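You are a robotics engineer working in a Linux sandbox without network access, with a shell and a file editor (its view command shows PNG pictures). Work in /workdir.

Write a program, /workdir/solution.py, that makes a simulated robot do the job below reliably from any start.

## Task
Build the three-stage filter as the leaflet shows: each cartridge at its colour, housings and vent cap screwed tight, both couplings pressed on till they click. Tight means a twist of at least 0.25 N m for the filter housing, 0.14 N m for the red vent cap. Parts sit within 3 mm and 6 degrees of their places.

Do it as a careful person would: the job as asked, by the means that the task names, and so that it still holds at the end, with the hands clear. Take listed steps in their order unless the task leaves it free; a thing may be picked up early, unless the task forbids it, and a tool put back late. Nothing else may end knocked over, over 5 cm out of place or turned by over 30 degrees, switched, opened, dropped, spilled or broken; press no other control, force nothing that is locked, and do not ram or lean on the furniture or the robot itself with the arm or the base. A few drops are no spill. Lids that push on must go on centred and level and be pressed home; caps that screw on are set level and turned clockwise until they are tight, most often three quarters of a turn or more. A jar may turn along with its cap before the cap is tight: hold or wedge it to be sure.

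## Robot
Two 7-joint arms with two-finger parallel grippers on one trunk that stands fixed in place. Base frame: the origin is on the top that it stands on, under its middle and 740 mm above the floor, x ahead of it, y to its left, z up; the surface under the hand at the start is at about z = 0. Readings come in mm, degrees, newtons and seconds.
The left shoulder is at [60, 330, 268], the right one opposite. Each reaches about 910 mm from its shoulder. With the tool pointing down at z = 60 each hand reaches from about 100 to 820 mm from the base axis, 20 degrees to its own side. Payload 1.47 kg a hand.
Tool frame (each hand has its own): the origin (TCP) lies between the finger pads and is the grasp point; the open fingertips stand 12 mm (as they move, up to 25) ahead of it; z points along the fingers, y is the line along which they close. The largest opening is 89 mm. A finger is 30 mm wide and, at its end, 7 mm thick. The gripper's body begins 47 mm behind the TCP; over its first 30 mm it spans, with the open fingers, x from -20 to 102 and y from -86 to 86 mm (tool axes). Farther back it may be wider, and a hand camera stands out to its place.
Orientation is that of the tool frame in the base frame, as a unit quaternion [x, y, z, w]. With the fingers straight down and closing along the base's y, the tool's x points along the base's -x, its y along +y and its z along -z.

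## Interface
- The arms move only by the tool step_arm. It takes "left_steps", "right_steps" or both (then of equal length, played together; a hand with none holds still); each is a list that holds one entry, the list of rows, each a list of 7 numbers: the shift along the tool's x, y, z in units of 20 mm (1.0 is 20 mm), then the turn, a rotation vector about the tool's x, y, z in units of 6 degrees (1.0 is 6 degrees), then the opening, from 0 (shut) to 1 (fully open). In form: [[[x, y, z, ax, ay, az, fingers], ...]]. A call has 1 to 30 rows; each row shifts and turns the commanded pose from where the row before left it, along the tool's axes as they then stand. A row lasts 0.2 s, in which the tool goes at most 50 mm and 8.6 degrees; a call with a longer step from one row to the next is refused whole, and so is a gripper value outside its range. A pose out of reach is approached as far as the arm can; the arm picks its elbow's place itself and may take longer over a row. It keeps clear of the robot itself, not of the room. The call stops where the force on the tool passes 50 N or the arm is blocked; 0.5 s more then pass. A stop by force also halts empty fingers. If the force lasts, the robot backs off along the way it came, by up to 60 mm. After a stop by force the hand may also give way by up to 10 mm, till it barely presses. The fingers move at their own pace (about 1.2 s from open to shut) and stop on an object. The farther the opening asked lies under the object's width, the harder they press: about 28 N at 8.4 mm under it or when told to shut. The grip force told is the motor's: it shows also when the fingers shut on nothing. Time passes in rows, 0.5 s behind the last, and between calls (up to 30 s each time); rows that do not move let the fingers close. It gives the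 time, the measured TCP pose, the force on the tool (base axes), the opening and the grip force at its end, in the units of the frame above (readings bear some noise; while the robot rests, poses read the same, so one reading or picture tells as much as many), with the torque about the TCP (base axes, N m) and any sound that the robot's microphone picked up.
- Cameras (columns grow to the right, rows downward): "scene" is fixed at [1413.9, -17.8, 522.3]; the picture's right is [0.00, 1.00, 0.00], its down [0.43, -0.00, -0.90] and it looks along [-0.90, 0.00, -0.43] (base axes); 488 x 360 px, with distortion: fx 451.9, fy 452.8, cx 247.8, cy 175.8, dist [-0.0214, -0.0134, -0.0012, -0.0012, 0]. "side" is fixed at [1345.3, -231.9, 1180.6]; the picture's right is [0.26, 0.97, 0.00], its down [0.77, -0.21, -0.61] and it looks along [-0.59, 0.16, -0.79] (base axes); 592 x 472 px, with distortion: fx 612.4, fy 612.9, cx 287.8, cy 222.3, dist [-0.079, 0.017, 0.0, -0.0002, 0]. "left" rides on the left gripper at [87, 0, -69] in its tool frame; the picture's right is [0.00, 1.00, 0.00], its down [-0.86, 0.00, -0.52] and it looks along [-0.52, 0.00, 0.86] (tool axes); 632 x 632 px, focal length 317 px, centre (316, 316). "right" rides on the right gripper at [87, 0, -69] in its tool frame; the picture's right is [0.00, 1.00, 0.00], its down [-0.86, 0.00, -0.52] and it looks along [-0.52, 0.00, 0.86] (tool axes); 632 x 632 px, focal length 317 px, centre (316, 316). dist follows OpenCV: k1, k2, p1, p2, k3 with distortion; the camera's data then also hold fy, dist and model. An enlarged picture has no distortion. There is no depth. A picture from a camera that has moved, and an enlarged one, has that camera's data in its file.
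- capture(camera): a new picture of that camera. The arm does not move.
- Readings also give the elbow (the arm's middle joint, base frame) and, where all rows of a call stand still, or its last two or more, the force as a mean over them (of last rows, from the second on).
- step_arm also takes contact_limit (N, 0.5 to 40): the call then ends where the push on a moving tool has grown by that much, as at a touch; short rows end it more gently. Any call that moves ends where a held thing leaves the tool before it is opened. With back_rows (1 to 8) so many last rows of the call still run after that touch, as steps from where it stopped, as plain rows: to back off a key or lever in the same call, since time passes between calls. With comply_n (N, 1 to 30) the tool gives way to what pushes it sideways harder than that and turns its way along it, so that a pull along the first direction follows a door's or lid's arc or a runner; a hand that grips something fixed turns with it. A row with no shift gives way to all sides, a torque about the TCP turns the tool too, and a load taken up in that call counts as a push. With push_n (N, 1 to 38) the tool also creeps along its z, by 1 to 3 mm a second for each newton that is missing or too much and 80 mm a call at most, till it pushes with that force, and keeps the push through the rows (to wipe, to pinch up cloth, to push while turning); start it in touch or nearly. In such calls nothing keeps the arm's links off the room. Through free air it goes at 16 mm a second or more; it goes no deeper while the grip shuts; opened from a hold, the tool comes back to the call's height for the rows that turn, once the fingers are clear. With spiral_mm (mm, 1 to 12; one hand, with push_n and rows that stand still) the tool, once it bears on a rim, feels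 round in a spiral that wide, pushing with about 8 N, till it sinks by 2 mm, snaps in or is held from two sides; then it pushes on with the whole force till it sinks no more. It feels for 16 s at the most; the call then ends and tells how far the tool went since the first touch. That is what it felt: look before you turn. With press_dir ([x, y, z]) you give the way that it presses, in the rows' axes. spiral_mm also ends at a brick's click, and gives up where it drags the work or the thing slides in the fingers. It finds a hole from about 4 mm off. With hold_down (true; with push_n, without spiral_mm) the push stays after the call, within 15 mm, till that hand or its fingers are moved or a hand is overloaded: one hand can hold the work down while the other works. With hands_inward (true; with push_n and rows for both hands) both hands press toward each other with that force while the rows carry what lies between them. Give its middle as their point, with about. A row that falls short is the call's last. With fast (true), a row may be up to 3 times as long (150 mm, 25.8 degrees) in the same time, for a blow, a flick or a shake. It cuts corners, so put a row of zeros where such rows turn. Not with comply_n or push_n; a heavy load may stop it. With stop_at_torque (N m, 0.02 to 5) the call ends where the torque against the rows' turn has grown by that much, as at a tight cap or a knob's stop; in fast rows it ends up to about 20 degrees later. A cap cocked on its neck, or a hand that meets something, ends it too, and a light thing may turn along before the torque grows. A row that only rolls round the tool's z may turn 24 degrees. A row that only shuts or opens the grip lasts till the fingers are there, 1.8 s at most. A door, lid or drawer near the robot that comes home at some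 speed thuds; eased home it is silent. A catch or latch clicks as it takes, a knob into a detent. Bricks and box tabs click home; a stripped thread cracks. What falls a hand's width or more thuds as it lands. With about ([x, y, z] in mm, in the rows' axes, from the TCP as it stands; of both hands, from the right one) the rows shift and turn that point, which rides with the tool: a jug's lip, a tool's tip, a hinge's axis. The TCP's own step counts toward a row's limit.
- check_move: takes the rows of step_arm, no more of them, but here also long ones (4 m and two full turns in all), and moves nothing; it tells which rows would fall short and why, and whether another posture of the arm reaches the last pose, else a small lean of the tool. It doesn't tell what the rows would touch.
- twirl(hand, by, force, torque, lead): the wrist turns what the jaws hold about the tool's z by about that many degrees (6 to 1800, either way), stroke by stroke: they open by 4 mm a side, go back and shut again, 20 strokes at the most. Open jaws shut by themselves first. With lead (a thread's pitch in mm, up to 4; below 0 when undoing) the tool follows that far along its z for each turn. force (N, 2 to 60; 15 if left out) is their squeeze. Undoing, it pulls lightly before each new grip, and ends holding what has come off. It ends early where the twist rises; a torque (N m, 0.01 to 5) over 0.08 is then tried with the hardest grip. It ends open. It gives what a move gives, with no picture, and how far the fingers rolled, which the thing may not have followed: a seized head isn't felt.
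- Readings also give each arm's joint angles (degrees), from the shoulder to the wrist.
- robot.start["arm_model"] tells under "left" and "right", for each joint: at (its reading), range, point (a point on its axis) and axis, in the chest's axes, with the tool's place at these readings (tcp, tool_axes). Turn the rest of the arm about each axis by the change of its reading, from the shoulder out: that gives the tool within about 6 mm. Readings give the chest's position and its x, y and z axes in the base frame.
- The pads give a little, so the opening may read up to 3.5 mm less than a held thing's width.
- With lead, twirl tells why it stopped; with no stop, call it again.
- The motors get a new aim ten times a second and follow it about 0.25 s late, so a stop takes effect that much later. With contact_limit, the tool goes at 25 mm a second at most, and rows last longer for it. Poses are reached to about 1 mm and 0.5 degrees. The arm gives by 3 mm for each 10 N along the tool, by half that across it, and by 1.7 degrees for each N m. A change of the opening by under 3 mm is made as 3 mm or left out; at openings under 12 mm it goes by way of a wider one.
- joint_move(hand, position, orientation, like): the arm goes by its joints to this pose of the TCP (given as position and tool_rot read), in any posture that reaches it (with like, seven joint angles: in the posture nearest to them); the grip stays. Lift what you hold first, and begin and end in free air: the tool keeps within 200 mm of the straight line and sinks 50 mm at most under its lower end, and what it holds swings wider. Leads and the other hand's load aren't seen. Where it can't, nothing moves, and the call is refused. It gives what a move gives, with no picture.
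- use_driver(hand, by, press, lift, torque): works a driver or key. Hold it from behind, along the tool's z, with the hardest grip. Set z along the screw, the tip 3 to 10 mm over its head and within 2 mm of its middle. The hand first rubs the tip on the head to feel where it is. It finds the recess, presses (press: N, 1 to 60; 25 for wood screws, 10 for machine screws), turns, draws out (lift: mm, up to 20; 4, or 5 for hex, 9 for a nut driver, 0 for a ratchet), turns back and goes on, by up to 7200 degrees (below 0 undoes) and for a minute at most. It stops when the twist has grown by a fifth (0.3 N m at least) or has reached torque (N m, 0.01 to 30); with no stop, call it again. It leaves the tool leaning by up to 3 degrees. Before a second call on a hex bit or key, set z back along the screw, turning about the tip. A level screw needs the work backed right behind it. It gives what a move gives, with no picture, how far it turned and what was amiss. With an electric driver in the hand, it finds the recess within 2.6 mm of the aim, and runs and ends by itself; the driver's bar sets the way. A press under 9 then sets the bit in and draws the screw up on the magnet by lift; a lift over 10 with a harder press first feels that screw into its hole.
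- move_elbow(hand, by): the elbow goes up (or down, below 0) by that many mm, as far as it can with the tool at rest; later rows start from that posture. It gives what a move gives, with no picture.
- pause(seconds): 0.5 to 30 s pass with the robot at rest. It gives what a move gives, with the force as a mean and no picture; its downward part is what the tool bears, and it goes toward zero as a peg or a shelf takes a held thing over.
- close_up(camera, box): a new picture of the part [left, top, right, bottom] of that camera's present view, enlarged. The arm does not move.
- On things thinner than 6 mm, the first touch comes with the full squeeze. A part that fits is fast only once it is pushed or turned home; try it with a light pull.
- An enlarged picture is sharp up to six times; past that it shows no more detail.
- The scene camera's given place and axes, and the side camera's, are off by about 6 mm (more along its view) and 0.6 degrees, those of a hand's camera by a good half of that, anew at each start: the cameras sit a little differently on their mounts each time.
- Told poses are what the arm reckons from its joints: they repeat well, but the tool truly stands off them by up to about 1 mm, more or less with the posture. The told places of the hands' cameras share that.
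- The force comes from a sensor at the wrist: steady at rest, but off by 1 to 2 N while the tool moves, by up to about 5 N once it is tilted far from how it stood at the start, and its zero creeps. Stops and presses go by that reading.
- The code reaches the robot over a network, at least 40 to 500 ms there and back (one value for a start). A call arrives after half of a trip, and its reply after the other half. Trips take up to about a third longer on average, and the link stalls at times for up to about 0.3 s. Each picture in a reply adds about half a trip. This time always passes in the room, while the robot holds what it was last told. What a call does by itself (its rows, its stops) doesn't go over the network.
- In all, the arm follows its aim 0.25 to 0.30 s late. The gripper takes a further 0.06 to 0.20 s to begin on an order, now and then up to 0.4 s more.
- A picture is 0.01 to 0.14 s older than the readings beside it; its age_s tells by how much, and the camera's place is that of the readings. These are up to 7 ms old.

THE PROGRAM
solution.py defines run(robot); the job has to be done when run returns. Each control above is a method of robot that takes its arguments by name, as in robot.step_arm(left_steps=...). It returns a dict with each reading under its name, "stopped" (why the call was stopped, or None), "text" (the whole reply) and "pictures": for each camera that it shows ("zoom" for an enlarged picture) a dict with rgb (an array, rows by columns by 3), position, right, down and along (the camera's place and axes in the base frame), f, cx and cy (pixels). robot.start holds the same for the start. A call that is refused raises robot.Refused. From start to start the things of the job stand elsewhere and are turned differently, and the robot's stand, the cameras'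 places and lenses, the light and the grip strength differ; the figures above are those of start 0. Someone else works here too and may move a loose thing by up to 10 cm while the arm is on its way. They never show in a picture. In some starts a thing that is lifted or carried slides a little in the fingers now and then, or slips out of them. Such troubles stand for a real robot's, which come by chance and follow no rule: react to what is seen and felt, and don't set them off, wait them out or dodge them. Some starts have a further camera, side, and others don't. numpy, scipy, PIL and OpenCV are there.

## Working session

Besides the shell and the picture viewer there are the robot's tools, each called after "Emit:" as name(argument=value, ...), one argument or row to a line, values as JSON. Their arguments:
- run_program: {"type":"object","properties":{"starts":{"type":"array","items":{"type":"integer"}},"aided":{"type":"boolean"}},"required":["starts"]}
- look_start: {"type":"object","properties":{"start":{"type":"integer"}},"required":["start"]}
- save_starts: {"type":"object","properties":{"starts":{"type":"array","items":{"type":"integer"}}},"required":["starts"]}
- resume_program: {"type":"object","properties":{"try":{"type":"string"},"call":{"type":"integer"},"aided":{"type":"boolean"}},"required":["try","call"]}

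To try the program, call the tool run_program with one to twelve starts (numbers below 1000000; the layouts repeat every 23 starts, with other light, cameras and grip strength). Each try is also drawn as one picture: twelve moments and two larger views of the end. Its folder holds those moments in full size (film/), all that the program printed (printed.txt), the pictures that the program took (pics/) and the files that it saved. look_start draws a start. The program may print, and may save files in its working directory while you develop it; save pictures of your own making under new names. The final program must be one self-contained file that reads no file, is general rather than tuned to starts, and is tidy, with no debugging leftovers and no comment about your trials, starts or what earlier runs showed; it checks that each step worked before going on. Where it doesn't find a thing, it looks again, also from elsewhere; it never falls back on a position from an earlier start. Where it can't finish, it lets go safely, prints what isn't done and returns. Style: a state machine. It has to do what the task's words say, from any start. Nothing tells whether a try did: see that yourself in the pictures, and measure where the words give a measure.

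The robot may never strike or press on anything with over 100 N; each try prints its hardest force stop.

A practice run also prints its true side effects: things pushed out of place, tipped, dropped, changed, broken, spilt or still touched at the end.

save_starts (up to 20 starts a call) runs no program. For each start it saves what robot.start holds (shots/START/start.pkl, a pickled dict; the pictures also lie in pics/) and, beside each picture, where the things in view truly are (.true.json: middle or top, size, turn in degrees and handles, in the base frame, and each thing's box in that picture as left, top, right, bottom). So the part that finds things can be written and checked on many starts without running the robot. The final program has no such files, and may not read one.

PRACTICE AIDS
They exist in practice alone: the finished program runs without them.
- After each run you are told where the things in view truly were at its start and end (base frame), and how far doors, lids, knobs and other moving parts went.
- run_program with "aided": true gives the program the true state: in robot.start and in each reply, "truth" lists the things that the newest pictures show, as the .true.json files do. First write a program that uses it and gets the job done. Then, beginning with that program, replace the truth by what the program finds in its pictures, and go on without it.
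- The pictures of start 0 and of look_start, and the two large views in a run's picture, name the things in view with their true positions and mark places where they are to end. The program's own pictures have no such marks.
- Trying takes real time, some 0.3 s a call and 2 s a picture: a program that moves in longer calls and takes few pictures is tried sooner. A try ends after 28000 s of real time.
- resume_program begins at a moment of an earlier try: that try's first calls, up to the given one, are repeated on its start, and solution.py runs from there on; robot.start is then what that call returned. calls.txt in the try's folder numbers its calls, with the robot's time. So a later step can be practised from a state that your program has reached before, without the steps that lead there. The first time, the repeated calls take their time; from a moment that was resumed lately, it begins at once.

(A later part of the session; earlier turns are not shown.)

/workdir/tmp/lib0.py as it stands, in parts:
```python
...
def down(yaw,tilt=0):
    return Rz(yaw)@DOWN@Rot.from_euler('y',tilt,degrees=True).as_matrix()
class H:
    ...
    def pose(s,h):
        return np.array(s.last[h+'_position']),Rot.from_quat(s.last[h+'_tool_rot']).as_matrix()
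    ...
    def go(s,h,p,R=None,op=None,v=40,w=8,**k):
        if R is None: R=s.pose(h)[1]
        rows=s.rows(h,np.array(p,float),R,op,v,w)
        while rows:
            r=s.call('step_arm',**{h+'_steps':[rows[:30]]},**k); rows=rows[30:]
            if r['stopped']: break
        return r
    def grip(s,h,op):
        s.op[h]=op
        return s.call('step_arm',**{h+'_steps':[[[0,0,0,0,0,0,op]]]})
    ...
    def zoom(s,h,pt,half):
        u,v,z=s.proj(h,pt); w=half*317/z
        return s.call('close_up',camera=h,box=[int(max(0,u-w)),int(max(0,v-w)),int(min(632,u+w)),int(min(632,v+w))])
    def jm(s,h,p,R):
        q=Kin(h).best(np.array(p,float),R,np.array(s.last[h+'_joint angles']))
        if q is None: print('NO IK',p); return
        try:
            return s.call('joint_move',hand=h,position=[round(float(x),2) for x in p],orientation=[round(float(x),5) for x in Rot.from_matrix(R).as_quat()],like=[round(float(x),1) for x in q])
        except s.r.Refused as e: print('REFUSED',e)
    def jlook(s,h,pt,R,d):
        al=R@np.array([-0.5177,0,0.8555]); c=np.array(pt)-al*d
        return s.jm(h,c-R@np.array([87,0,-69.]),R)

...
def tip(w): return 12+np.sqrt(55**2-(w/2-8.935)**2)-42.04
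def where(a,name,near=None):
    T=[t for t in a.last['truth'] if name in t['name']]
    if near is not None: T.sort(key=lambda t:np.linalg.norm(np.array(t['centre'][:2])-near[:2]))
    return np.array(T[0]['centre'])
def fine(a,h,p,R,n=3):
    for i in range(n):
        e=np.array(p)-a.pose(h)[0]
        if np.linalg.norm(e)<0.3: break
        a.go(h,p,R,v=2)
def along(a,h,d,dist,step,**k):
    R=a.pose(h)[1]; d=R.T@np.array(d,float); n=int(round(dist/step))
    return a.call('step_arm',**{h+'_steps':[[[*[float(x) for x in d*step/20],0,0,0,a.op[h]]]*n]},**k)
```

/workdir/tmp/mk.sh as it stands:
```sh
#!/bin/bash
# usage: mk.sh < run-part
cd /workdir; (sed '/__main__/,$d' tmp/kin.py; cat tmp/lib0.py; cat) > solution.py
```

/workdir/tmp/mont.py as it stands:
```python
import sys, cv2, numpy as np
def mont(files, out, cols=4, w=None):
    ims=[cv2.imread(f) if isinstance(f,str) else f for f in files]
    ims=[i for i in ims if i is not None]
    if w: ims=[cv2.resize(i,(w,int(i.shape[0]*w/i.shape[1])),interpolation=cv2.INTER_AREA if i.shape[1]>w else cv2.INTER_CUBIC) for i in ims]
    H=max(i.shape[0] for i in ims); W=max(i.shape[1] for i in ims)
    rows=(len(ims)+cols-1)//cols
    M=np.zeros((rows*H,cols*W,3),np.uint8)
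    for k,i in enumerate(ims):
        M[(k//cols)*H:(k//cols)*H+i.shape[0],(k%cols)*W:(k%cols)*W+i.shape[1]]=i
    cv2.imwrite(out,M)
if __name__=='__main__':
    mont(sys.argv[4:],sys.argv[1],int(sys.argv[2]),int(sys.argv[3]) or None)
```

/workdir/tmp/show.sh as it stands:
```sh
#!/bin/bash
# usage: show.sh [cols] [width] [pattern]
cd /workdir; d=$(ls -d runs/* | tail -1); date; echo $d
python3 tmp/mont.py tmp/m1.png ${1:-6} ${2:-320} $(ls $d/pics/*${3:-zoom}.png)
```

Emit:
run_program(
  starts=[0],
  aided=true,
)

```text
start 0: the program ran to its end; ended at 53 s after 34 calls; force stops 0; side effects: none; picture: runs/016_start0/film.png
truly, at the start (base frame, mm): red seal ring middle [430.0, -57.0, 21.0], turned -6.0 degrees; white sediment cartridge middle [168.0, -73.0, 42.0], turned 154.0 degrees; red seal ring middle [515.0, -66.0, 21.0], turned -6.0 degrees; black carbon cartridge middle [345.0, -19.0, 42.0], turned 165.0 degrees; red seal ring middle [599.0, -75.0, 21.0], turned -6.0 degrees; orange ceramic cartridge middle [247.0, -98.0, 42.0], turned -162.0 degrees; filter housing middle [857.0, 59.0, 29.0], turned -76.0 degrees; filter housing middle [871.0, -83.0, 29.0], turned -77.0 degrees; filter housing middle [745.0, -193.0, 29.0], turned 42.0 degrees; blue hose coupling middle [197.0, 36.0, 13.0], turned 46.0 degrees; green hose coupling middle [188.0, 241.0, 13.0], turned -109.0 degrees; red vent cap middle [600.0, -209.0, 10.0], turned -119.0 degrees; filter leaflet middle [615.0, 300.0, 133.0], turned 12.0 degrees; seal board middle [515.0, -66.0, 11.0], turned -6.0 degrees
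truly, at the end (base frame, mm): red seal ring middle [436.0, -56.0, 21.0], turned -6.0 degrees; white sediment cartridge middle [168.0, -73.0, 42.0], turned 154.0 degrees; red seal ring middle [521.0, -40.0, 16.0], turned -5.0 degrees; black carbon cartridge middle [345.0, -19.0, 42.0], turned 165.0 degrees; red seal ring middle [605.0, -75.0, 21.0], turned -6.0 degrees; orange ceramic cartridge middle [247.0, -98.0, 42.0], turned -162.0 degrees; filter housing middle [857.0, 59.0, 29.0], turned -76.0 degrees; filter housing middle [871.0, -83.0, 29.0], turned -77.0 degrees; filter housing middle [745.0, -193.0, 29.0], turned 42.0 degrees; blue hose coupling middle [197.0, 36.0, 13.0], turned 46.0 degrees; green hose coupling middle [188.0, 241.0, 13.0], turned -109.0 degrees; red vent cap middle [600.0, -209.0, 10.0], turned -119.0 degrees; seal board middle [520.0, -65.0, 11.0], turned -6.0 degrees; filter leaflet middle [615.0, 300.0, 133.0], turned 12.0 degrees
 
joint  ->  10.8 [514.5, -65.6, 129.8] F [0.1, 0.0, 0.2] Tz 0.0 op 72.0 0.1 
step_  ->  13.0 [514.8, -66.4, 33.7] F [0.0, -0.2, 0.1] Tz 0.0 op 72.0 0.1 
step_  ->  15.2 [514.5, -66.4, 34.0] F [-0.2, -0.4, 0.4] Tz 0.0 op 58.3 24.0 
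step_  ->  16.6 [514.6, -66.0, 35.1] F [0.4, -0.3, 0.3] Tz 0.0 op 58.3 24.1 
     RING [515.0, -66.0, 22.0] 3 [18.0, 26.0] [515. -66.  11.]
step_  ->  18.3 [515.3, -64.6, 36.4] F [0.2, 0.0, 0.0] Tz 0.0 op 58.3 24.2 
     RING [515.0, -65.0, 23.0] 5 [18.0, 28.0] [515. -66.  11.]
step_  ->  20.2 [514.6, -63.0, 37.3] F [-0.3, 0.0, 0.3] Tz 0.01 op 58.3 23.7 
     RING [514.0, -65.0, 24.0] 10 [17.0, 31.0] [514. -66.  11.]
step_  ->  22.6 [514.9, -61.6, 39.2] F [-0.1, 0.0, -0.1] Tz 0.0 op 58.0 21.5 
     RING [514.0, -65.0, 26.0] 13 [17.0, 35.0] [515. -67.  11.]
step_  ->  24.5 [515.1, -60.3, 41.1] F [0.1, -0.1, 0.1] Tz -0.01 op 55.9 14.3 
     RING [515.0, -64.0, 25.0] 15 [16.0, 35.0] [514. -67.  11.]
step_  ->  26.5 [515.2, -58.4, 42.7] F [0.1, 0.1, 0.1] Tz -0.01 op 56.9 16.6 
     RING [515.0, -63.0, 27.0] 19 [15.0, 39.0] [514. -67.  11.]
step_  -> stopped in row 4 (right hand): the held thing left the tool; the comma 28.6 [520.2, -14.8, 43.5] F [0.7, -0.2, 0.4] Tz -0.02 op 45.6 0.1 
     RING [517.0, -41.0, 16.0] 27 [0.0, 32.0] [514. -67.  11.]
step_  ->  30.5 [520.7, -16.6, 43.0] F [1.5, -2.1, -0.2] Tz 0.08 op 71.5 0.0 
step_  ->  32.1 [519.0, -15.6, 122.8] F [0.1, 0.1, -0.3] Tz 0.0 op 72.0 0.1 
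     RING [517.0, -41.0, 16.0] 27 [0.0, 32.0] [514. -67.  11.]
joint  ->  34.1 [517.2, -40.8, 100.2] F [-0.1, 0.0, 0.1] Tz 0.0 op 72.0 0.0 
step_  ->  36.6 [517.6, -40.8, 25.8] F [-0.8, -1.5, 5.3] Tz 0.02 op 72.5 0.9 
step_  ->  38.4 [518.5, -39.5, 29.5] F [-1.0, -1.3, 10.5] Tz 0.01 op 58.0 24.6 
     RING [518.0, -41.0, 16.0] 29 [0.0, 33.0] [518. -66.  11.]
pause {'seconds': 1} ->  40.6 [518.5, -39.5, 29.5] F [-1.0, -1.2, 10.6] Tz 0.01 op 58.0 24.5 
step_  -> stopped in row 4 (right hand): the held thing left the tool; the comma 42.4 [517.3, -41.1, 43.3] F [0.1, 0.0, 0.0] Tz 0.0 op 50.4 1.8 
     RING [517.0, -43.0, 17.0] 30 [0.0, 34.0] [517. -67.  11.]
pause {'seconds': 3} ->  46.5 [517.3, -41.0, 43.2] F [0.2, 0.2, 0.3] Tz -0.01 op 55.2 12.3 
     RING [517.0, -43.0, 17.0] 30 [0.0, 34.0] [517. -67.  11.]
step_  ->  48.7 [521.8, -38.0, 40.9] F [-6.2, -3.9, 28.3] Tz -0.01 op 55.9 14.8 
step_  ->  51.0 [521.5, -38.2, 40.8] F [-0.1, -0.2, 0.1] Tz 0.0 op 72.0 0.0 
step_  ->  52.6 [517.6, -41.4, 103.7] F [0.1, -0.1, 0.1] Tz 0.01 op 72.0 0.1
```

```bash
cd /workdir; tmp/show.sh 5 280
```

```text
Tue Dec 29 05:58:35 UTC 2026
runs/016_start0
```

View /workdir/tmp/m1.png

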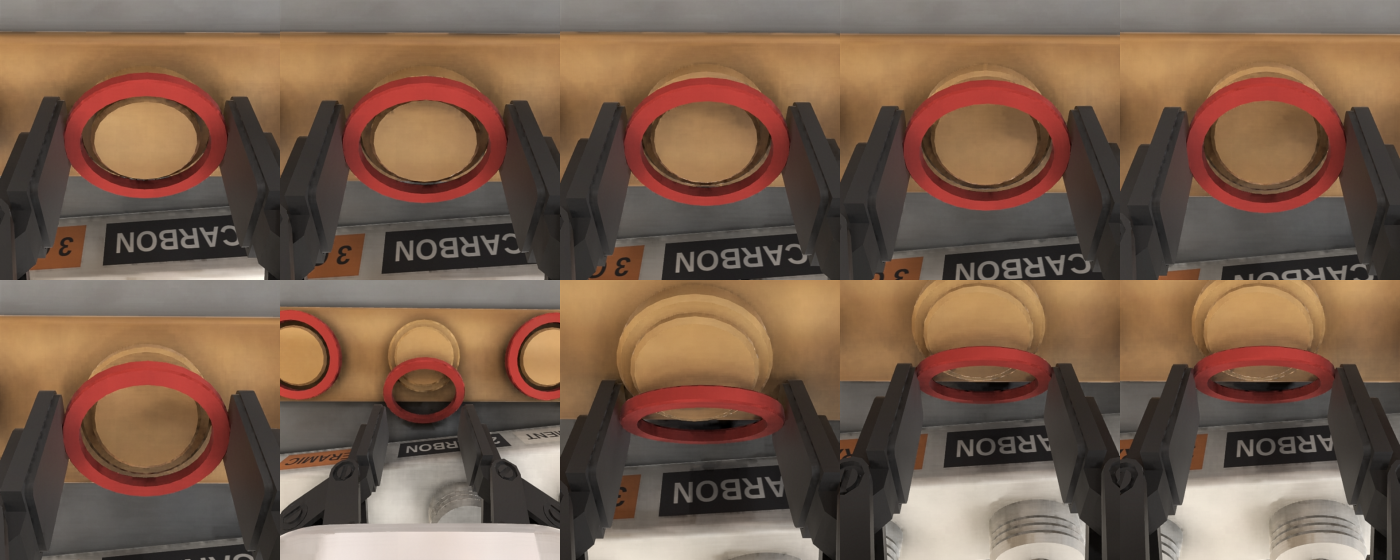

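```bash
cd /workdir; tmp/mk.sh <<'E'
def run(robot):
    a=H(robot); h='right'
    a.jm('left',[250,450,400],down(100))
    def ring(c):
        T=sorted([t for t in a.last['truth'] if 'ring' in t['name']],key=lambda t:np.linalg.norm(np.array(t['centre'][:2])-c[:2]))[0]
        print('     RING',T['centre'],T['tilt'],T['foot_top_z'],where(a,'board')); return np.array(T['centre']),T['tilt']
    for c,b,lean,zr in (((599.4,-75),589,0,70),((514.7,-66),499,10,66),((430,-57),409,20,60)):
        c=np.array([*c,20.5]); R=down(84); s=R[:,1]*np.sign(R[0,1])
        a.grip(h,66/89); a.jm(h,[*c[:2],110],R); a.zoom(h,c,50); c[:2]=ring(c)[0][:2]-[.5,0]
        a.go(h,[*c[:2],15+tip(58)],R,v=15); a.grip(h,52/89)
        p0,R0=a.pose(h); piv=c+s*25-[0,0,2.5]; ax=np.cross([0,0,1],s)
        M=Rot.from_rotvec(ax*np.radians(11)).as_matrix()
        p1=piv+M@(p0-piv)-[0,0,.4]
        a.go(h,p1,M@R0,v=2,w=2.5); a.zoom(h,c,50); ring(c)
        a.go(h,p1+s*7-[0,0,3.5],M@R0,v=2); a.zoom(h,c,50); ring(c)
        a.grip(h,64/89); a.zoom(h,c,50); c1,t=ring(c)
        along(a,h,[0,0,1],24,8); a.grip(h,22/89)
        R1=Rot.from_rotvec(ax*np.radians(t-lean)).as_matrix()@R
        sd=R1[:,1]*np.sign(R1[0,1])
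        edge=np.array([*(c1[:2]-[.5,0]),23.])-s*(16.5)
        p=edge-sd*6-R1[:,2]*tip(12)+[0,0,7*max(0,np.sin(np.radians(t-lean)))+1.0]
        a.go(h,p+[0,0,15],R1,v=10,w=4); a.go(h,p,R1,v=2,contact_limit=2); a.zoom(h,c,50)
        a.grip(h,0); a.zoom(h,c,50); ring(c)
        along(a,h,[0,0,1],80,8); a.zoom(h,c+[0,0,80],50); c2,t2=ring(c)
        p2,R2=a.pose(h); off=R2.T@(c2-[.7,0,0]-p2); print('off',off)
        R3=Rot.from_rotvec(-ax*np.radians(t2)).as_matrix()@R2
        B=np.array([b,40.55,zr+2.5])
        a.go(h,B+[0,0,30]-R3@off,R3,v=20); a.zoom(h,B+[0,0,30],50); ring(B)
        a.go(h,B-R3@off,R3,v=3,contact_limit=2); a.zoom(h,B,50); ring(B)
        a.grip(h,18/89); a.zoom(h,B-[0,0,20],50); ring(B)
        along(a,h,[0,0,1],60,15)
E
```

```text
(no output)
```

Emit:
run_program(
  starts=[0],
  aided=true,
)

```text
start 0: the program ran to its end; ended at 117 s after 82 calls; force stops 0; side effects: none; picture: runs/017_start0/film.png
truly, at the start (base frame, mm): red seal ring middle [430.0, -57.0, 21.0], turned -6.0 degrees; white sediment cartridge middle [168.0, -73.0, 42.0], turned 154.0 degrees; red seal ring middle [515.0, -66.0, 21.0], turned -6.0 degrees; black carbon cartridge middle [345.0, -19.0, 42.0], turned 165.0 degrees; red seal ring middle [599.0, -75.0, 21.0], turned -6.0 degrees; orange ceramic cartridge middle [247.0, -98.0, 42.0], turned -162.0 degrees; filter housing middle [857.0, 59.0, 29.0], turned -76.0 degrees; filter housing middle [871.0, -83.0, 29.0], turned -77.0 degrees; filter housing middle [745.0, -193.0, 29.0], turned 42.0 degrees; blue hose coupling middle [197.0, 36.0, 13.0], turned 46.0 degrees; green hose coupling middle [188.0, 241.0, 13.0], turned -109.0 degrees; red vent cap middle [600.0, -209.0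, 10.0], turned -119.0 degrees; filter leaflet middle [615.0, 300.0, 133.0], turned 12.0 degrees; seal board middle [515.0, -66.0, 11.0], turned -6.0 degrees
truly, at the end (base frame, mm): red seal ring middle [410.0, 40.0, 45.0], turned -11.0 degrees; white sediment cartridge middle [168.0, -73.0, 42.0], turned 154.0 degrees; red seal ring middle [526.0, -64.0, 19.0], turned -7.0 degrees; black carbon cartridge middle [345.0, -19.0, 42.0], turned 165.0 degrees; red seal ring middle [610.0, -76.0, 19.0], turned -16.0 degrees; orange ceramic cartridge middle [247.0, -98.0, 42.0], turned -162.0 degrees; filter housing middle [857.0, 59.0, 29.0], turned -76.0 degrees; filter housing middle [871.0, -83.0, 29.0], turned -77.0 degrees; filter housing middle [745.0, -193.0, 29.0], turned 42.0 degrees; blue hose coupling middle [197.0, 36.0, 13.0], turned 46.0 degrees; green hose coupling middle [188.0, 241.0, 13.0], turned -109.0 degrees; red vent cap middle [600.0, -209.0, 10.0], turned -119.0 degrees; seal board middle [516.0, -65.0, 11.0], turned -6.0 degrees; filter leaflet middle [615.0, 300.0, 133.0], turned 12.0 degrees
3127 111.49958403]
step_  ->  73.7 [439.1, 44.3, 197.3] F [0.0, -0.2, -0.2] Tz 0.01 op 0.0 20.9 
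     RING [527.0, -65.0, 19.0] 18 [7.0, 32.0] [516. -66.  11.]
step_ {'contact_limit': 2} ->  77.2 [439.5, 45.1, 165.8] F [0.1, -0.3, 0.2] Tz 0.01 op 0.0 20.9 
     RING [527.0, -65.0, 19.0] 18 [7.0, 32.0] [516. -66.  11.]
step_  ->  79.1 [439.4, 45.1, 166.0] F [-0.1, -0.2, 0.2] Tz 0.01 op 18.0 0.0 
     RING [527.0, -65.0, 19.0] 18 [7.0, 32.0] [516. -66.  11.]
step_  ->  81.2 [439.6, 44.8, 226.5] F [-0.2, -0.2, 0.2] Tz 0.01 op 18.0 0.1 
step_  ->  83.0 [439.6, 45.0, 226.2] F [-0.1, -0.2, 0.2] Tz 0.01 op 65.5 0.1 
joint  ->  84.5 [430.0, -57.2, 109.7] F [0.2, 0.0, 0.2] Tz 0.01 op 65.5 0.0 
     RING [432.0, -56.0, 21.0] 0 [18.0, 23.0] [516. -66.  11.]
step_  ->  86.8 [431.4, -56.1, 36.2] F [0.3, 0.2, 0.0] Tz 0.0 op 65.5 0.1 
step_  ->  88.8 [431.3, -56.2, 36.6] F [0.1, 0.1, 0.1] Tz 0.0 op 58.3 16.6 
step_  ->  90.6 [435.7, -56.2, 41.0] F [0.7, -0.5, 1.5] Tz -0.02 op 58.3 17.0 
     RING [432.0, -56.0, 25.0] 11 [17.0, 33.0] [516. -65.  11.]
step_  ->  92.6 [442.4, -57.5, 36.7] F [0.2, -0.1, 0.2] Tz 0.0 op 58.3 16.8 
     RING [439.0, -57.0, 21.0] 11 [13.0, 30.0] [516. -65.  11.]
step_  ->  94.5 [442.2, -57.3, 36.8] F [0.2, -0.1, 0.2] Tz 0.0 op 64.3 0.1 
     RING [440.0, -57.0, 19.0] 18 [8.0, 31.0] [516. -65.  11.]
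step_  ->  96.3 [442.0, -57.2, 60.7] F [0.1, 0.1, 0.0] Tz 0.01 op 64.3 0.1 
step_  ->  97.9 [442.0, -57.2, 60.6] F [0.1, 0.2, -0.1] Tz 0.01 op 21.6 0.1 
step_  ->  99.6 [416.1, -54.5, 63.9] F [-0.3, 0.0, 0.1] Tz 0.0 op 21.6 0.1 
step_ {'contact_limit': 2} ->  102.0 [416.6, -54.5, 48.6] F [0.1, -0.3, 0.3] Tz 0.01 op 21.6 0.1 
step_  ->  103.8 [416.7, -54.4, 48.7] F [0.2, -0.2, 0.3] Tz 0.0 op 11.5 28.0 
     RING [440.0, -57.0, 20.0] 16 [9.0, 30.0] [516. -65.  11.]
step_  ->  107.1 [415.8, -54.4, 129.2] F [0.1, -0.2, 0.1] Tz 0.0 op 11.5 28.2 
     RING [439.0, -56.0, 100.0] 15 [89.0, 111.0] [516. -65.  11.]
off [ -0.73362022 -21.62353247  29.8887043 ]
step_  ->  109.6 [380.4, 43.1, 114.6] F [0.2, 0.0, 0.2] Tz 0.0 op 11.5 27.7 
     RING [410.0, 40.0, 93.0] 1 [90.0, 95.0] [516. -65.  11.]
step_ {'contact_limit': 2} ->  112.8 [380.1, 42.5, 84.4] F [0.3, 0.0, 0.0] Tz 0.0 op 11.5 28.4 
     RING [410.0, 40.0, 62.0] 0 [60.0, 65.0] [516. -65.  11.]
step_  ->  114.5 [380.1, 42.7, 84.6] F [0.2, 0.0, 0.1] Tz 0.0 op 17.6 0.1 
     RING [410.0, 40.0, 45.0] 14 [33.0, 56.0] [516. -65.  11.]
step_  ->  116.6 [379.6, 42.7, 144.8] F [0.1, 0.0, 0.0] Tz 0.0 op 17.6 0.1
```

```bash
cd /workdir; cut -c1-170 runs/017_start0/printed.txt | head -62; tmp/show.sh 10 190
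```

```text
joint  ->  2.9 [249.9, 450.2, 400.2] F [0.0, -0.1, -0.3] Tz 0.0 op 88.8 0.1 
step_  ->  4.6 [549.9, -330.2, 287.0] F [0.0, 0.0, 0.1] Tz 0.0 op 66.0 0.0 
joint  ->  10.9 [598.9, -75.2, 109.5] F [-0.2, 0.0, 0.1] Tz 0.0 op 66.0 0.0 
     RING [599.0, -75.0, 21.0] 0 [18.0, 23.0] [515. -66.  11.]
step_  ->  13.3 [598.8, -74.4, 36.3] F [0.1, -0.2, 0.6] Tz 0.0 op 66.0 0.0 
step_  ->  15.3 [598.7, -74.6, 36.4] F [0.1, -0.3, 0.5] Tz 0.0 op 58.3 15.9 
step_  ->  17.1 [602.6, -74.9, 40.7] F [-0.8, -0.3, 0.9] Tz -0.02 op 58.3 16.2 
     RING [600.0, -75.0, 25.0] 11 [17.0, 33.0] [515. -66.  11.]
step_  ->  19.4 [609.8, -75.5, 36.6] F [-0.1, -0.3, -0.1] Tz 0.0 op 58.3 16.1 
     RING [606.0, -76.0, 21.0] 11 [13.0, 29.0] [515. -66.  11.]
step_  ->  21.5 [609.7, -75.6, 36.6] F [-0.1, -0.2, -0.1] Tz 0.0 op 64.3 0.0 
     RING [607.0, -76.0, 20.0] 16 [9.0, 31.0] [515. -66.  11.]
step_  ->  23.5 [609.1, -75.8, 60.5] F [0.2, 0.2, -0.2] Tz 0.0 op 64.3 0.0 
step_  ->  25.1 [609.2, -75.8, 60.3] F [0.3, 0.2, -0.1] Tz 0.0 op 22.3 0.0 
step_  ->  26.4 [591.7, -73.9, 66.7] F [0.3, -0.1, 0.2] Tz 0.0 op 22.3 0.1 
step_ {'contact_limit': 2} ->  28.8 [591.6, -75.2, 51.4] F [-0.1, -0.1, 0.0] Tz 0.0 op 22.3 0.0 
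step_  ->  30.7 [591.4, -75.3, 52.0] F [0.1, -0.4, -0.3] Tz -0.01 op 0.0 20.8 
     RING [606.0, -77.0, 20.0] 12 [12.0, 29.0] [515. -66.  11.]
step_  ->  33.9 [591.4, -75.5, 131.9] F [0.0, 0.1, -0.3] Tz 0.0 op 0.0 20.5 
     RING [606.0, -77.0, 20.0] 12 [12.0, 29.0] [515. -66.  11.]
off [  0.34123474 -44.51776465 103.61043475]
step_  ->  36.8 [553.0, 44.3, 207.6] F [-0.1, -0.1, -0.2] Tz -0.01 op 0.0 21.1 
     RING [606.0, -77.0, 20.0] 12 [12.0, 29.0] [515. -66.  11.]
step_ {'contact_limit': 2} ->  40.0 [551.3, 44.9, 178.9] F [0.1, 0.0, 0.1] Tz 0.01 op 0.0 20.5 
     RING [606.0, -77.0, 20.0] 12 [12.0, 29.0] [515. -66.  11.]
step_  ->  41.8 [551.3, 44.9, 179.2] F [0.3, 0.0, 0.1] Tz 0.01 op 18.0 0.0 
     RING [606.0, -77.0, 20.0] 12 [12.0, 29.0] [515. -66.  11.]
step_  ->  43.9 [552.2, 44.9, 238.7] F [0.0, -0.2, -0.6] Tz -0.01 op 18.0 0.0 
step_  ->  45.8 [552.3, 45.0, 238.9] F [0.0, -0.3, -0.4] Tz 0.0 op 66.0 0.1 
joint  ->  47.8 [514.7, -66.5, 109.8] F [0.4, -0.2, 0.3] Tz 0.0 op 66.0 0.1 
     RING [515.0, -66.0, 21.0] 0 [18.0, 23.0] [515. -66.  11.]
step_  ->  50.0 [514.2, -65.3, 36.1] F [0.0, 0.0, 0.1] Tz 0.0 op 66.0 0.1 
step_  ->  52.0 [514.2, -65.3, 36.3] F [-0.3, 0.0, 0.5] Tz 0.01 op 58.3 16.1 
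step_  ->  53.9 [518.5, -65.5, 41.0] F [0.1, -0.3, -0.1] Tz 0.0 op 58.3 15.8 
     RING [515.0, -66.0, 26.0] 12 [17.0, 34.0] [515. -66.  11.]
step_  ->  56.0 [524.6, -66.9, 37.0] F [0.5, -0.1, 0.0] Tz 0.0 op 58.3 16.4 
     RING [522.0, -67.0, 22.0] 11 [13.0, 30.0] [515. -66.  11.]
step_  ->  58.0 [524.8, -67.1, 36.7] F [0.2, -0.5, 0.2] Tz -0.02 op 64.3 0.0 
     RING [522.0, -67.0, 20.0] 11 [12.0, 28.0] [515. -66.  11.]
step_  ->  59.8 [524.7, -67.4, 60.4] F [0.3, -0.2, 0.0] Tz -0.01 op 64.3 0.1 
step_  ->  61.4 [524.7, -67.4, 60.4] F [0.3, -0.1, 0.0] Tz 0.0 op 22.3 0.1 
step_  ->  62.9 [500.1, -64.3, 64.3] F [0.2, 0.0, -0.2] Tz 0.01 op 22.3 0.0 
step_ {'contact_limit': 2} ->  65.3 [499.3, -64.5, 49.2] F [0.1, 0.0, 0.2] Tz 0.0 op 22.3 0.1 
step_  -> stopped in row 1 (right hand): the held thing left the tool; the comma 67.7 [499.5, -64.6, 51.1] F [-0.2, -0.6, 1.0] Tz 0.0 op 0.0 20.5 
     RING [526.0, -66.0, 24.0] 0 [22.0, 27.0] [516. -66.  11.]
step_  ->  70.9 [500.0, -64.7, 131.0] F [0.0, -0.3, 0.1] Tz 0.0 op 0.0 20.9 
     RING [527.0, -65.0, 19.0] 18 [7.0, 32.0] [516. -66.  11.]
off [ -2.36004112 -28.24983127 111.49958403]
step_  ->  73.7 [439.1, 44.3, 197.3] F [0.0, -0.2, -0.2] Tz 0.01 op 0.0 20.9 
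     RING [527.0, -65.0, 19.0] 18 [7.0, 32.0] [516. -66.  11.]
step_ {'contact_limit': 2} ->  77.2 [439.5, 45.1, 165.8] F [0.1, -0.3, 0.2] Tz 0.01 op 0.0 20.9 
     RING [527.0, -65.0, 19.0] 18 [7.0, 32.0] [516. -66.  11.]
step_  ->  79.1 [439.4, 45.1, 166.0] F [-0.1, -0.2, 0.2] Tz 0.01 op 18.0 0.0 
     RING [527.0, -65.0, 19.0] 18 [7.0, 32.0] [516. -66.  11.]
step_  ->  81.2 [439.6, 44.8, 226.5] F [-0.2, -0.2, 0.2] Tz 0.01 op 18.0 0.1 
step_  ->  83.0 [439.6, 45.0, 226.2] F [-0.1, -0.2, 0.2] Tz 0.01 op 65.5 0.1 
joint  ->  84.5 [430.0, -57.2, 109.7] F [0.2, 0.0, 0.2] Tz 0.01 op 65.5 0.0 
     RING [432.0, -56.0, 21.0] 0 [18.0, 23.0] [516. -66.  11.]
step_  ->  86.8 [431.4, -56.1, 36.2] F [0.3, 0.2, 0.0] Tz 0.0 op 65.5 0.1 
step_  ->  88.8 [431.3, -56.2, 36.6] F [0.1, 0.1, 0.1] Tz 0.0 op 58.3 16.6 
step_  ->  90.6 [435.7, -56.2, 41.0] F [0.7, -0.5, 1.5] Tz -0.02 op 58.3 17.0 
     RING [432.0, -56.0, 25.0] 11 [17.0, 33.0] [516. -65.  11.]
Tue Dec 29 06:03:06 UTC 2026
runs/017_start0
```

View /workdir/tmp/m1.png

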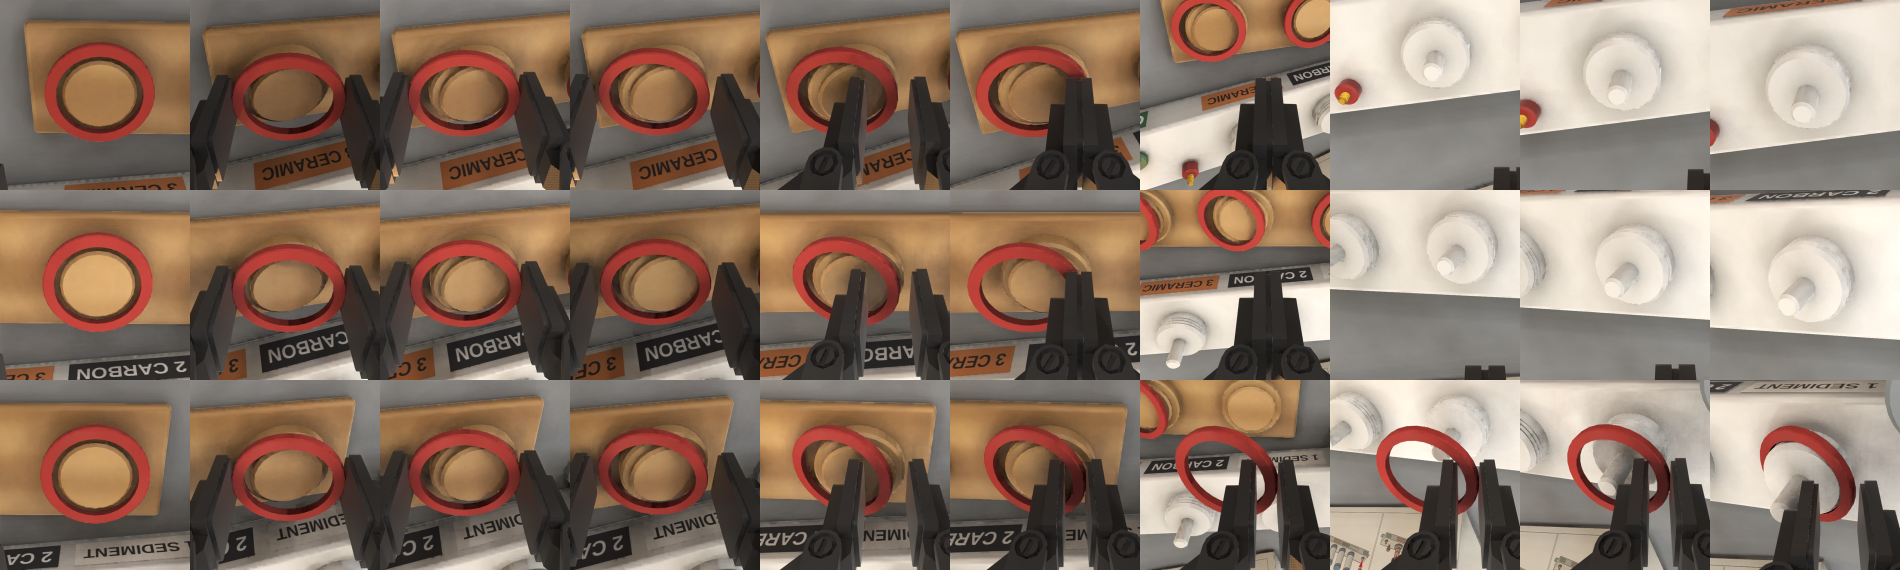

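```bash
cd /workdir; cat > tmp/ringx.py <<'E'
def near(a,name,c):
    T=sorted([t for t in a.last['truth'] if name in t['name']],key=lambda t:np.linalg.norm(np.array(t['centre'][:2])-c[:2]))[0]
    print('     TRUE',name,T['centre'],T['yaw'],T['tilt'],T['foot_top_z']); return np.array(T['centre']),T['tilt']
def rv(ax,deg): return Rot.from_rotvec(np.array(ax)*np.radians(deg)).as_matrix()
def ringx(a,h,c,b,rel):
    ring=lambda c:near(a,'ring',c)
    c=np.array([*c,20.5]); R=down(84); s=R[:,1]*np.sign(R[0,1])
    a.grip(h,66/89); a.jm(h,[*c[:2],110],R); a.zoom(h,c,50); c[:2]=ring(c)[0][:2]-[.5,0]
    a.go(h,[*c[:2],15.5+tip(58)],R,v=15); a.grip(h,52/89)
    p0,R0=a.pose(h); piv=c+s*25-[0,0,2.5]; ax=np.cross([0,0,1],s)
    M=rv(ax,13); p1=piv+M@(p0-piv)-[0,0,.4]
    a.go(h,p1,M@R0,v=2,w=2.5)
    a.go(h,p1+s*10-[0,0,4],M@R0,v=2); a.zoom(h,c,50); ring(c)
    a.grip(h,64/89); a.zoom(h,c,50); c1,t=ring(c)
    along(a,h,[0,0,1],24,8); a.grip(h,24/89)
    R1=rv(ax,t-rel)@R
    sd=R1[:,1]*np.sign(R1[0,1])
    edge=np.array([*(c1[:2]-[.5,0]),22.])-s*(15.3)
    p=edge-sd*6.5-R1[:,2]*tip(12)
    a.go(h,p+[0,0,15],R1,v=10,w=4); a.go(h,p+[0,0,3],R1,v=3); along(a,h,[0,0,-1],4,.25,contact_limit=.8); print('want',p)
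    a.grip(h,0); a.zoom(h,c,50); ring(c)
    along(a,h,[0,0,1],80,8); a.zoom(h,c+[0,0,80],50); c2,t2=ring(c)
    p2,R2=a.pose(h); off=R2.T@(c2-[.7,0,0]-p2); print('off',off)
    R3=rv(ax,-t2)@R2
    B=np.array([b,40.55,52+2.5])
    a.go(h,B+[0,0,40]-R3@off,R3,v=20); a.go(h,B+[0,0,4]-R3@off,R3,v=6,contact_limit=2); a.zoom(h,B,50); ring(B)
    along(a,h,[0,0,-1],7.5,.5,contact_limit=1); a.zoom(h,B,50); ring(B)
    a.grip(h,16/89); a.zoom(h,B-[0,0,10],50); ring(B)
    along(a,h,[0,0,1],60,15)
E
(cat tmp/ringx.py; cat <<'E'
def run(robot):
    a=H(robot); h='right'
    a.jm('left',[250,450,400],down(100))
    for c,b,rel in (((599.4,-75),589,18),((514.7,-66),499,24),((430,-57),409,30)): ringx(a,h,c,b,rel)
E
) | tmp/mk.sh
```

```text
(no output)
```

Emit:
run_program(
  starts=[0],
  aided=true,
)

```text
start 0: the program ran to its end; ended at 133 s after 82 calls; force stops 0; side effects: none; picture: runs/018_start0/film.png
truly, at the start (base frame, mm): red seal ring middle [430.0, -57.0, 21.0], turned -6.0 degrees; white sediment cartridge middle [168.0, -73.0, 42.0], turned 154.0 degrees; red seal ring middle [515.0, -66.0, 21.0], turned -6.0 degrees; black carbon cartridge middle [345.0, -19.0, 42.0], turned 165.0 degrees; red seal ring middle [599.0, -75.0, 21.0], turned -6.0 degrees; orange ceramic cartridge middle [247.0, -98.0, 42.0], turned -162.0 degrees; filter housing middle [857.0, 59.0, 29.0], turned -76.0 degrees; filter housing middle [871.0, -83.0, 29.0], turned -77.0 degrees; filter housing middle [745.0, -193.0, 29.0], turned 42.0 degrees; blue hose coupling middle [197.0, 36.0, 13.0], turned 46.0 degrees; green hose coupling middle [188.0, 241.0, 13.0], turned -109.0 degrees; red vent cap middle [600.0, -209.0, 10.0], turned -119.0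 degrees; filter leaflet middle [615.0, 300.0, 133.0], turned 12.0 degrees; seal board middle [515.0, -66.0, 11.0], turned -6.0 degrees
truly, at the end (base frame, mm): red seal ring middle [410.0, 40.0, 44.0], turned -5.0 degrees; white sediment cartridge middle [168.0, -73.0, 42.0], turned 154.0 degrees; red seal ring middle [500.0, 40.0, 44.0], turned -8.0 degrees; black carbon cartridge middle [345.0, -19.0, 42.0], turned 165.0 degrees; red seal ring middle [617.0, -72.0, 19.0], turned -12.0 degrees; orange ceramic cartridge middle [247.0, -98.0, 42.0], turned -162.0 degrees; filter housing middle [857.0, 59.0, 29.0], turned -76.0 degrees; filter housing middle [871.0, -83.0, 29.0], turned -77.0 degrees; filter housing middle [745.0, -193.0, 29.0], turned 42.0 degrees; blue hose coupling middle [197.0, 36.0, 13.0], turned 46.0 degrees; green hose coupling middle [188.0, 241.0, 13.0], turned -109.0 degrees; red vent cap middle [600.0, -209.0, 10.0], turned -119.0 degrees; seal board middle [523.0, -66.0, 11.0], turned -6.0 degrees; filter leaflet middle [615.0, 300.0, 133.0], turned 12.0 degrees
2.0 27.8 
     TRUE ring [498.0, 41.0, 53.0] -8.0 1 [49.0, 56.0]
step_  ->  89.8 [467.6, 44.0, 71.8] F [-0.1, -0.5, 0.0] Tz 0.03 op 15.6 0.1 
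     TRUE ring [500.0, 40.0, 44.0] -8.0 13 [32.0, 55.0]
step_  ->  91.9 [467.3, 43.6, 132.6] F [-0.1, 0.1, 0.0] Tz -0.01 op 15.6 0.0 
step_  ->  93.7 [467.5, 43.5, 132.1] F [-0.2, 0.2, -0.1] Tz -0.01 op 65.2 0.1 
joint  ->  95.3 [430.2, -57.0, 110.7] F [0.2, 0.1, 0.2] Tz 0.0 op 65.2 0.0 
     TRUE ring [434.0, -57.0, 21.0] -6.0 0 [18.0, 23.0]
step_  ->  97.6 [433.5, -57.6, 35.6] F [0.1, 0.3, 0.0] Tz 0.01 op 65.2 0.1 
step_  ->  99.0 [433.4, -57.6, 36.1] F [0.1, 0.3, 0.2] Tz 0.0 op 58.3 16.1 
step_  ->  101.1 [437.9, -57.1, 41.4] F [0.6, -0.3, 0.6] Tz 0.0 op 56.9 10.7 
step_  ->  103.1 [448.5, -59.6, 36.8] F [0.0, 0.0, 1.3] Tz 0.01 op 58.3 16.7 
     TRUE ring [445.0, -58.0, 21.0] -6.0 11 [13.0, 30.0]
step_  ->  104.7 [448.3, -59.5, 36.1] F [0.0, -0.2, 1.1] Tz 0.01 op 63.6 0.0 
     TRUE ring [447.0, -59.0, 19.0] -5.0 18 [7.0, 31.0]
step_  ->  106.6 [448.4, -60.5, 60.6] F [0.3, 0.1, -0.1] Tz 0.01 op 63.6 0.0 
step_  ->  108.3 [448.5, -60.4, 60.5] F [0.3, 0.1, -0.1] Tz 0.01 op 23.6 0.2 
step_  ->  110.7 [419.2, -55.7, 59.4] F [-0.4, -0.1, 0.1] Tz 0.0 op 23.6 0.0 
step_  ->  112.3 [420.2, -55.9, 48.2] F [0.2, -0.2, 0.6] Tz 0.01 op 23.6 0.0 
step_ {'contact_limit': 0.8} -> stopped in row 15 (right hand): the force on the tool changed by as mu 116.1 [419.3, -55.9, 45.1] F [0.1, 0.0, 0.3] Tz 0.01 op 23.6 0.1 
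want [419.815842   -56.19538198  44.98648366]
step_  ->  117.7 [419.2, -55.9, 45.1] F [-0.3, -0.1, 0.5] Tz 0.01 op 12.0 27.8 
     TRUE ring [446.0, -59.0, 20.0] -5.0 13 [11.0, 30.0]
step_  ->  120.9 [420.0, -56.5, 124.8] F [0.3, -0.5, 0.0] Tz 0.01 op 12.0 28.2 
     TRUE ring [447.0, -59.0, 100.0] -5.0 13 [90.0, 110.0]
off [ -0.25107554 -20.66955113  29.76048752]
step_  ->  123.7 [378.0, 44.5, 113.6] F [0.2, 0.0, 0.8] Tz -0.01 op 12.0 28.3 
step_ {'contact_limit': 2} ->  126.0 [377.3, 43.5, 75.7] F [0.2, 0.2, 0.4] Tz -0.01 op 12.0 28.1 
     TRUE ring [410.0, 40.0, 57.0] -5.0 1 [54.0, 61.0]
step_ {'contact_limit': 1} -> stopped in row 12 (right hand): the force on the tool changed by as mu 129.6 [377.7, 42.9, 70.7] F [0.4, -0.2, 0.2] Tz 0.0 op 12.0 28.4 
     TRUE ring [410.0, 40.0, 53.0] -5.0 1 [49.0, 56.0]
step_  ->  131.2 [377.3, 43.0, 70.6] F [-1.3, 0.0, 0.4] Tz 0.01 op 15.6 0.1 
     TRUE ring [410.0, 40.0, 44.0] -5.0 12 [35.0, 53.0]
step_  ->  133.3 [378.0, 43.0, 130.0] F [0.1, -0.1, -0.3] Tz 0.01 op 15.6 0.1
```

```bash
cd /workdir; cut -c1-190 runs/018_start0/printed.txt | head -60 | grep -E "TRUE|want|off|limit|op 1[0-9]\."; tmp/show.sh 8 220
```

```text
     TRUE ring [599.0, -75.0, 21.0] -6.0 0 [18.0, 23.0]
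     TRUE ring [610.0, -76.0, 21.0] -6.0 10 [14.0, 29.0]
     TRUE ring [610.0, -75.0, 19.0] -8.0 18 [7.0, 31.0]
step_ {'contact_limit': 0.8} -> stopped in row 16 (right hand): the force on the tool changed by as mu 32.4 [587.7, -72.2, 47.1] F [-0.1, 0.0, 0.8] Tz 0.01 op 23.6 0.0 
want [587.81942268 -72.7212795   46.88163303]
step_  ->  34.1 [587.7, -72.3, 47.0] F [0.2, -0.2, 0.5] Tz 0.01 op 12.0 27.7 
     TRUE ring [610.0, -75.0, 20.0] -7.0 16 [8.0, 31.0]
     TRUE ring [605.0, -74.0, 21.0] -10.0 9 [12.0, 29.0]
off [ -0.29851551 -16.24657351  62.79872401]
step_ {'contact_limit': 2} ->  41.0 [563.2, 43.0, 118.1] F [0.0, 0.0, 0.1] Tz 0.01 op 0.0 23.1 
     TRUE ring [605.0, -74.0, 21.0] -10.0 9 [12.0, 29.0]
step_ {'contact_limit': 1} ->  45.3 [562.9, 42.9, 109.6] F [0.2, -0.2, 0.2] Tz 0.01 op 0.0 22.5 
     TRUE ring [605.0, -74.0, 21.0] -10.0 9 [12.0, 29.0]
step_  ->  47.2 [562.8, 42.9, 109.7] F [0.2, -0.2, 0.3] Tz 0.01 op 16.1 0.0 
     TRUE ring [605.0, -74.0, 21.0] -10.0 9 [12.0, 29.0]
step_  ->  49.2 [563.0, 43.5, 169.7] F [0.1, 0.0, -0.4] Tz 0.0 op 16.1 0.0 
     TRUE ring [515.0, -66.0, 21.0] -6.0 0 [18.0, 23.0]
     TRUE ring [526.0, -67.0, 21.0] -6.0 12 [13.0, 29.0]
     TRUE ring [527.0, -67.0, 19.0] -6.0 18 [8.0, 30.0]
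step_ {'contact_limit': 0.8} ->  74.2 [502.5, -64.7, 45.7] F [0.3, -0.2, 0.1] Tz 0.0 op 23.6 0.2 
want [502.2682441  -64.45313983  46.06589383]
step_  ->  75.8 [502.5, -64.6, 46.2] F [0.0, 0.0, 1.1] Tz 0.01 op 12.0 28.2 
     TRUE ring [527.0, -67.0, 20.0] -8.0 15 [9.0, 30.0]
step_  ->  79.3 [501.9, -64.5, 125.5] F [0.0, -0.2, 0.0] Tz 0.01 op 12.0 27.9 
     TRUE ring [527.0, -67.0, 99.0] -8.0 15 [89.0, 110.0]
off [ -0.04829289 -21.65731753  28.89322178]
step_  ->  81.8 [469.7, 43.6, 113.8] F [0.3, -0.3, 0.0] Tz 0.01 op 12.0 27.4 
step_ {'contact_limit': 2} ->  84.1 [467.5, 44.0, 77.8] F [0.2, -0.3, 0.2] Tz 0.01 op 12.0 27.7 
     TRUE ring [498.0, 41.0, 59.0] -8.0 1 [55.0, 62.0]
step_ {'contact_limit': 1} -> stopped in row 14 (right hand): the force on the tool changed by as mu 88.1 [467.7, 44.0, 71.9] F [0.1, -0.4, 0.4] Tz 0.02 op 12.0 27.8 
     TRUE ring [498.0, 41.0, 53.0] -8.0 1 [49.0, 56.0]
step_  ->  89.8 [467.6, 44.0, 71.8] F [-0.1, -0.5, 0.0] Tz 0.03 op 15.6 0.1 
     TRUE ring [500.0, 40.0, 44.0] -8.0 13 [32.0, 55.0]
step_  ->  91.9 [467.3, 43.6, 132.6] F [-0.1, 0.1, 0.0] Tz -0.01 op 15.6 0.0 
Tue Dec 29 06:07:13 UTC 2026
runs/018_start0
```

View /workdir/tmp/m1.png

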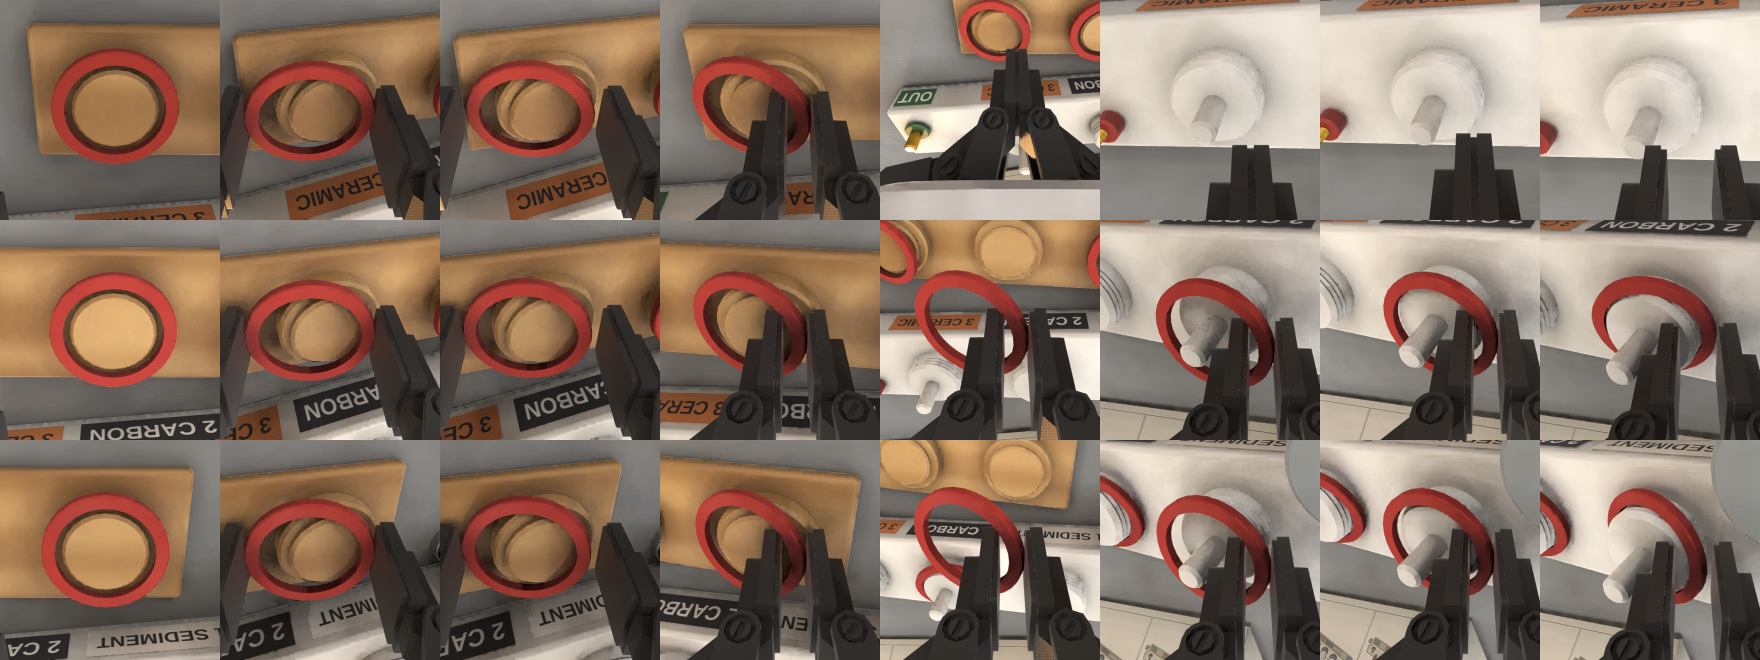

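```bash
cd /workdir; sed -n 14,22p runs/018_start0/printed.txt | cut -c1-200; tail -2 runs/018_start0/calls.txt | cut -c1-200; (cat tmp/ringx.py; cat <<'E'
def run(robot):
    a=H(robot); h='right'
    for b,yaw in ((499,90),(409,180)):
        B=np.array([b,40.55,41.]); R=down(yaw)
        a.grip(h,47.5/89); a.jm(h,B+[0,0,75],R); a.zoom(h,B,50); near(a,'ring',B)
        a.go(h,B+[0,0,16+tip(47.5)],R,v=5); fine(a,h,B+[0,0,16+tip(47.5)],R)
        along(a,h,[0,0,-1],18,1.5,contact_limit=6); a.zoom(h,B,50); near(a,'ring',B)
        along(a,h,[0,0,1],60,15)
    a.grip(h,1.)
    a.jlook(h,[745,-193,30],down(190),250); a.zoom(h,[745,-193,30],90)
    a.jlook(h,[745,-193,30],down(130,-15),250); a.zoom(h,[745,-193,30],90)
    a.jlook(h,[197,36,13],down(250),200); a.zoom(h,[197,36,13],40)
    a.jlook(h,[197,36,13],down(310),200); a.zoom(h,[197,36,13],40)
E
) | tmp/mk.sh
```

```text
step_  ->  26.4 [587.2, -73.1, 62.2] F [0.2, -0.3, 0.3] Tz 0.01 op 23.6 0.1 
step_  ->  28.2 [587.6, -72.2, 49.0] F [-0.1, 0.2, -0.3] Tz 0.01 op 23.6 0.1 
step_ {'contact_limit': 0.8} -> stopped in row 16 (right hand): the force on the tool changed by as mu 32.4 [587.7, -72.2, 47.1] F [-0.1, 0.0, 0.8] Tz 0.01 op 23.6 0.0 
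want [587.81942268 -72.7212795   46.88163303]
step_  ->  34.1 [587.7, -72.3, 47.0] F [0.2, -0.2, 0.5] Tz 0.01 op 12.0 27.7 
     TRUE ring [610.0, -75.0, 20.0] -7.0 16 [8.0, 31.0]
step_  -> stopped in row 5 (right hand): the held thing left the tool; the comma 36.1 [588.1, -72.8, 83.8] F [0.2, -0.4, 0.0] Tz 0.0 op 0.0 22.9 
     TRUE ring [605.0, -74.0, 21.0] -10.0 9 [12.0, 29.0]
off [ -0.29851551 -16.24657351  62.79872401]
81 131.5 s close_up
82 133.3 s step_arm
```

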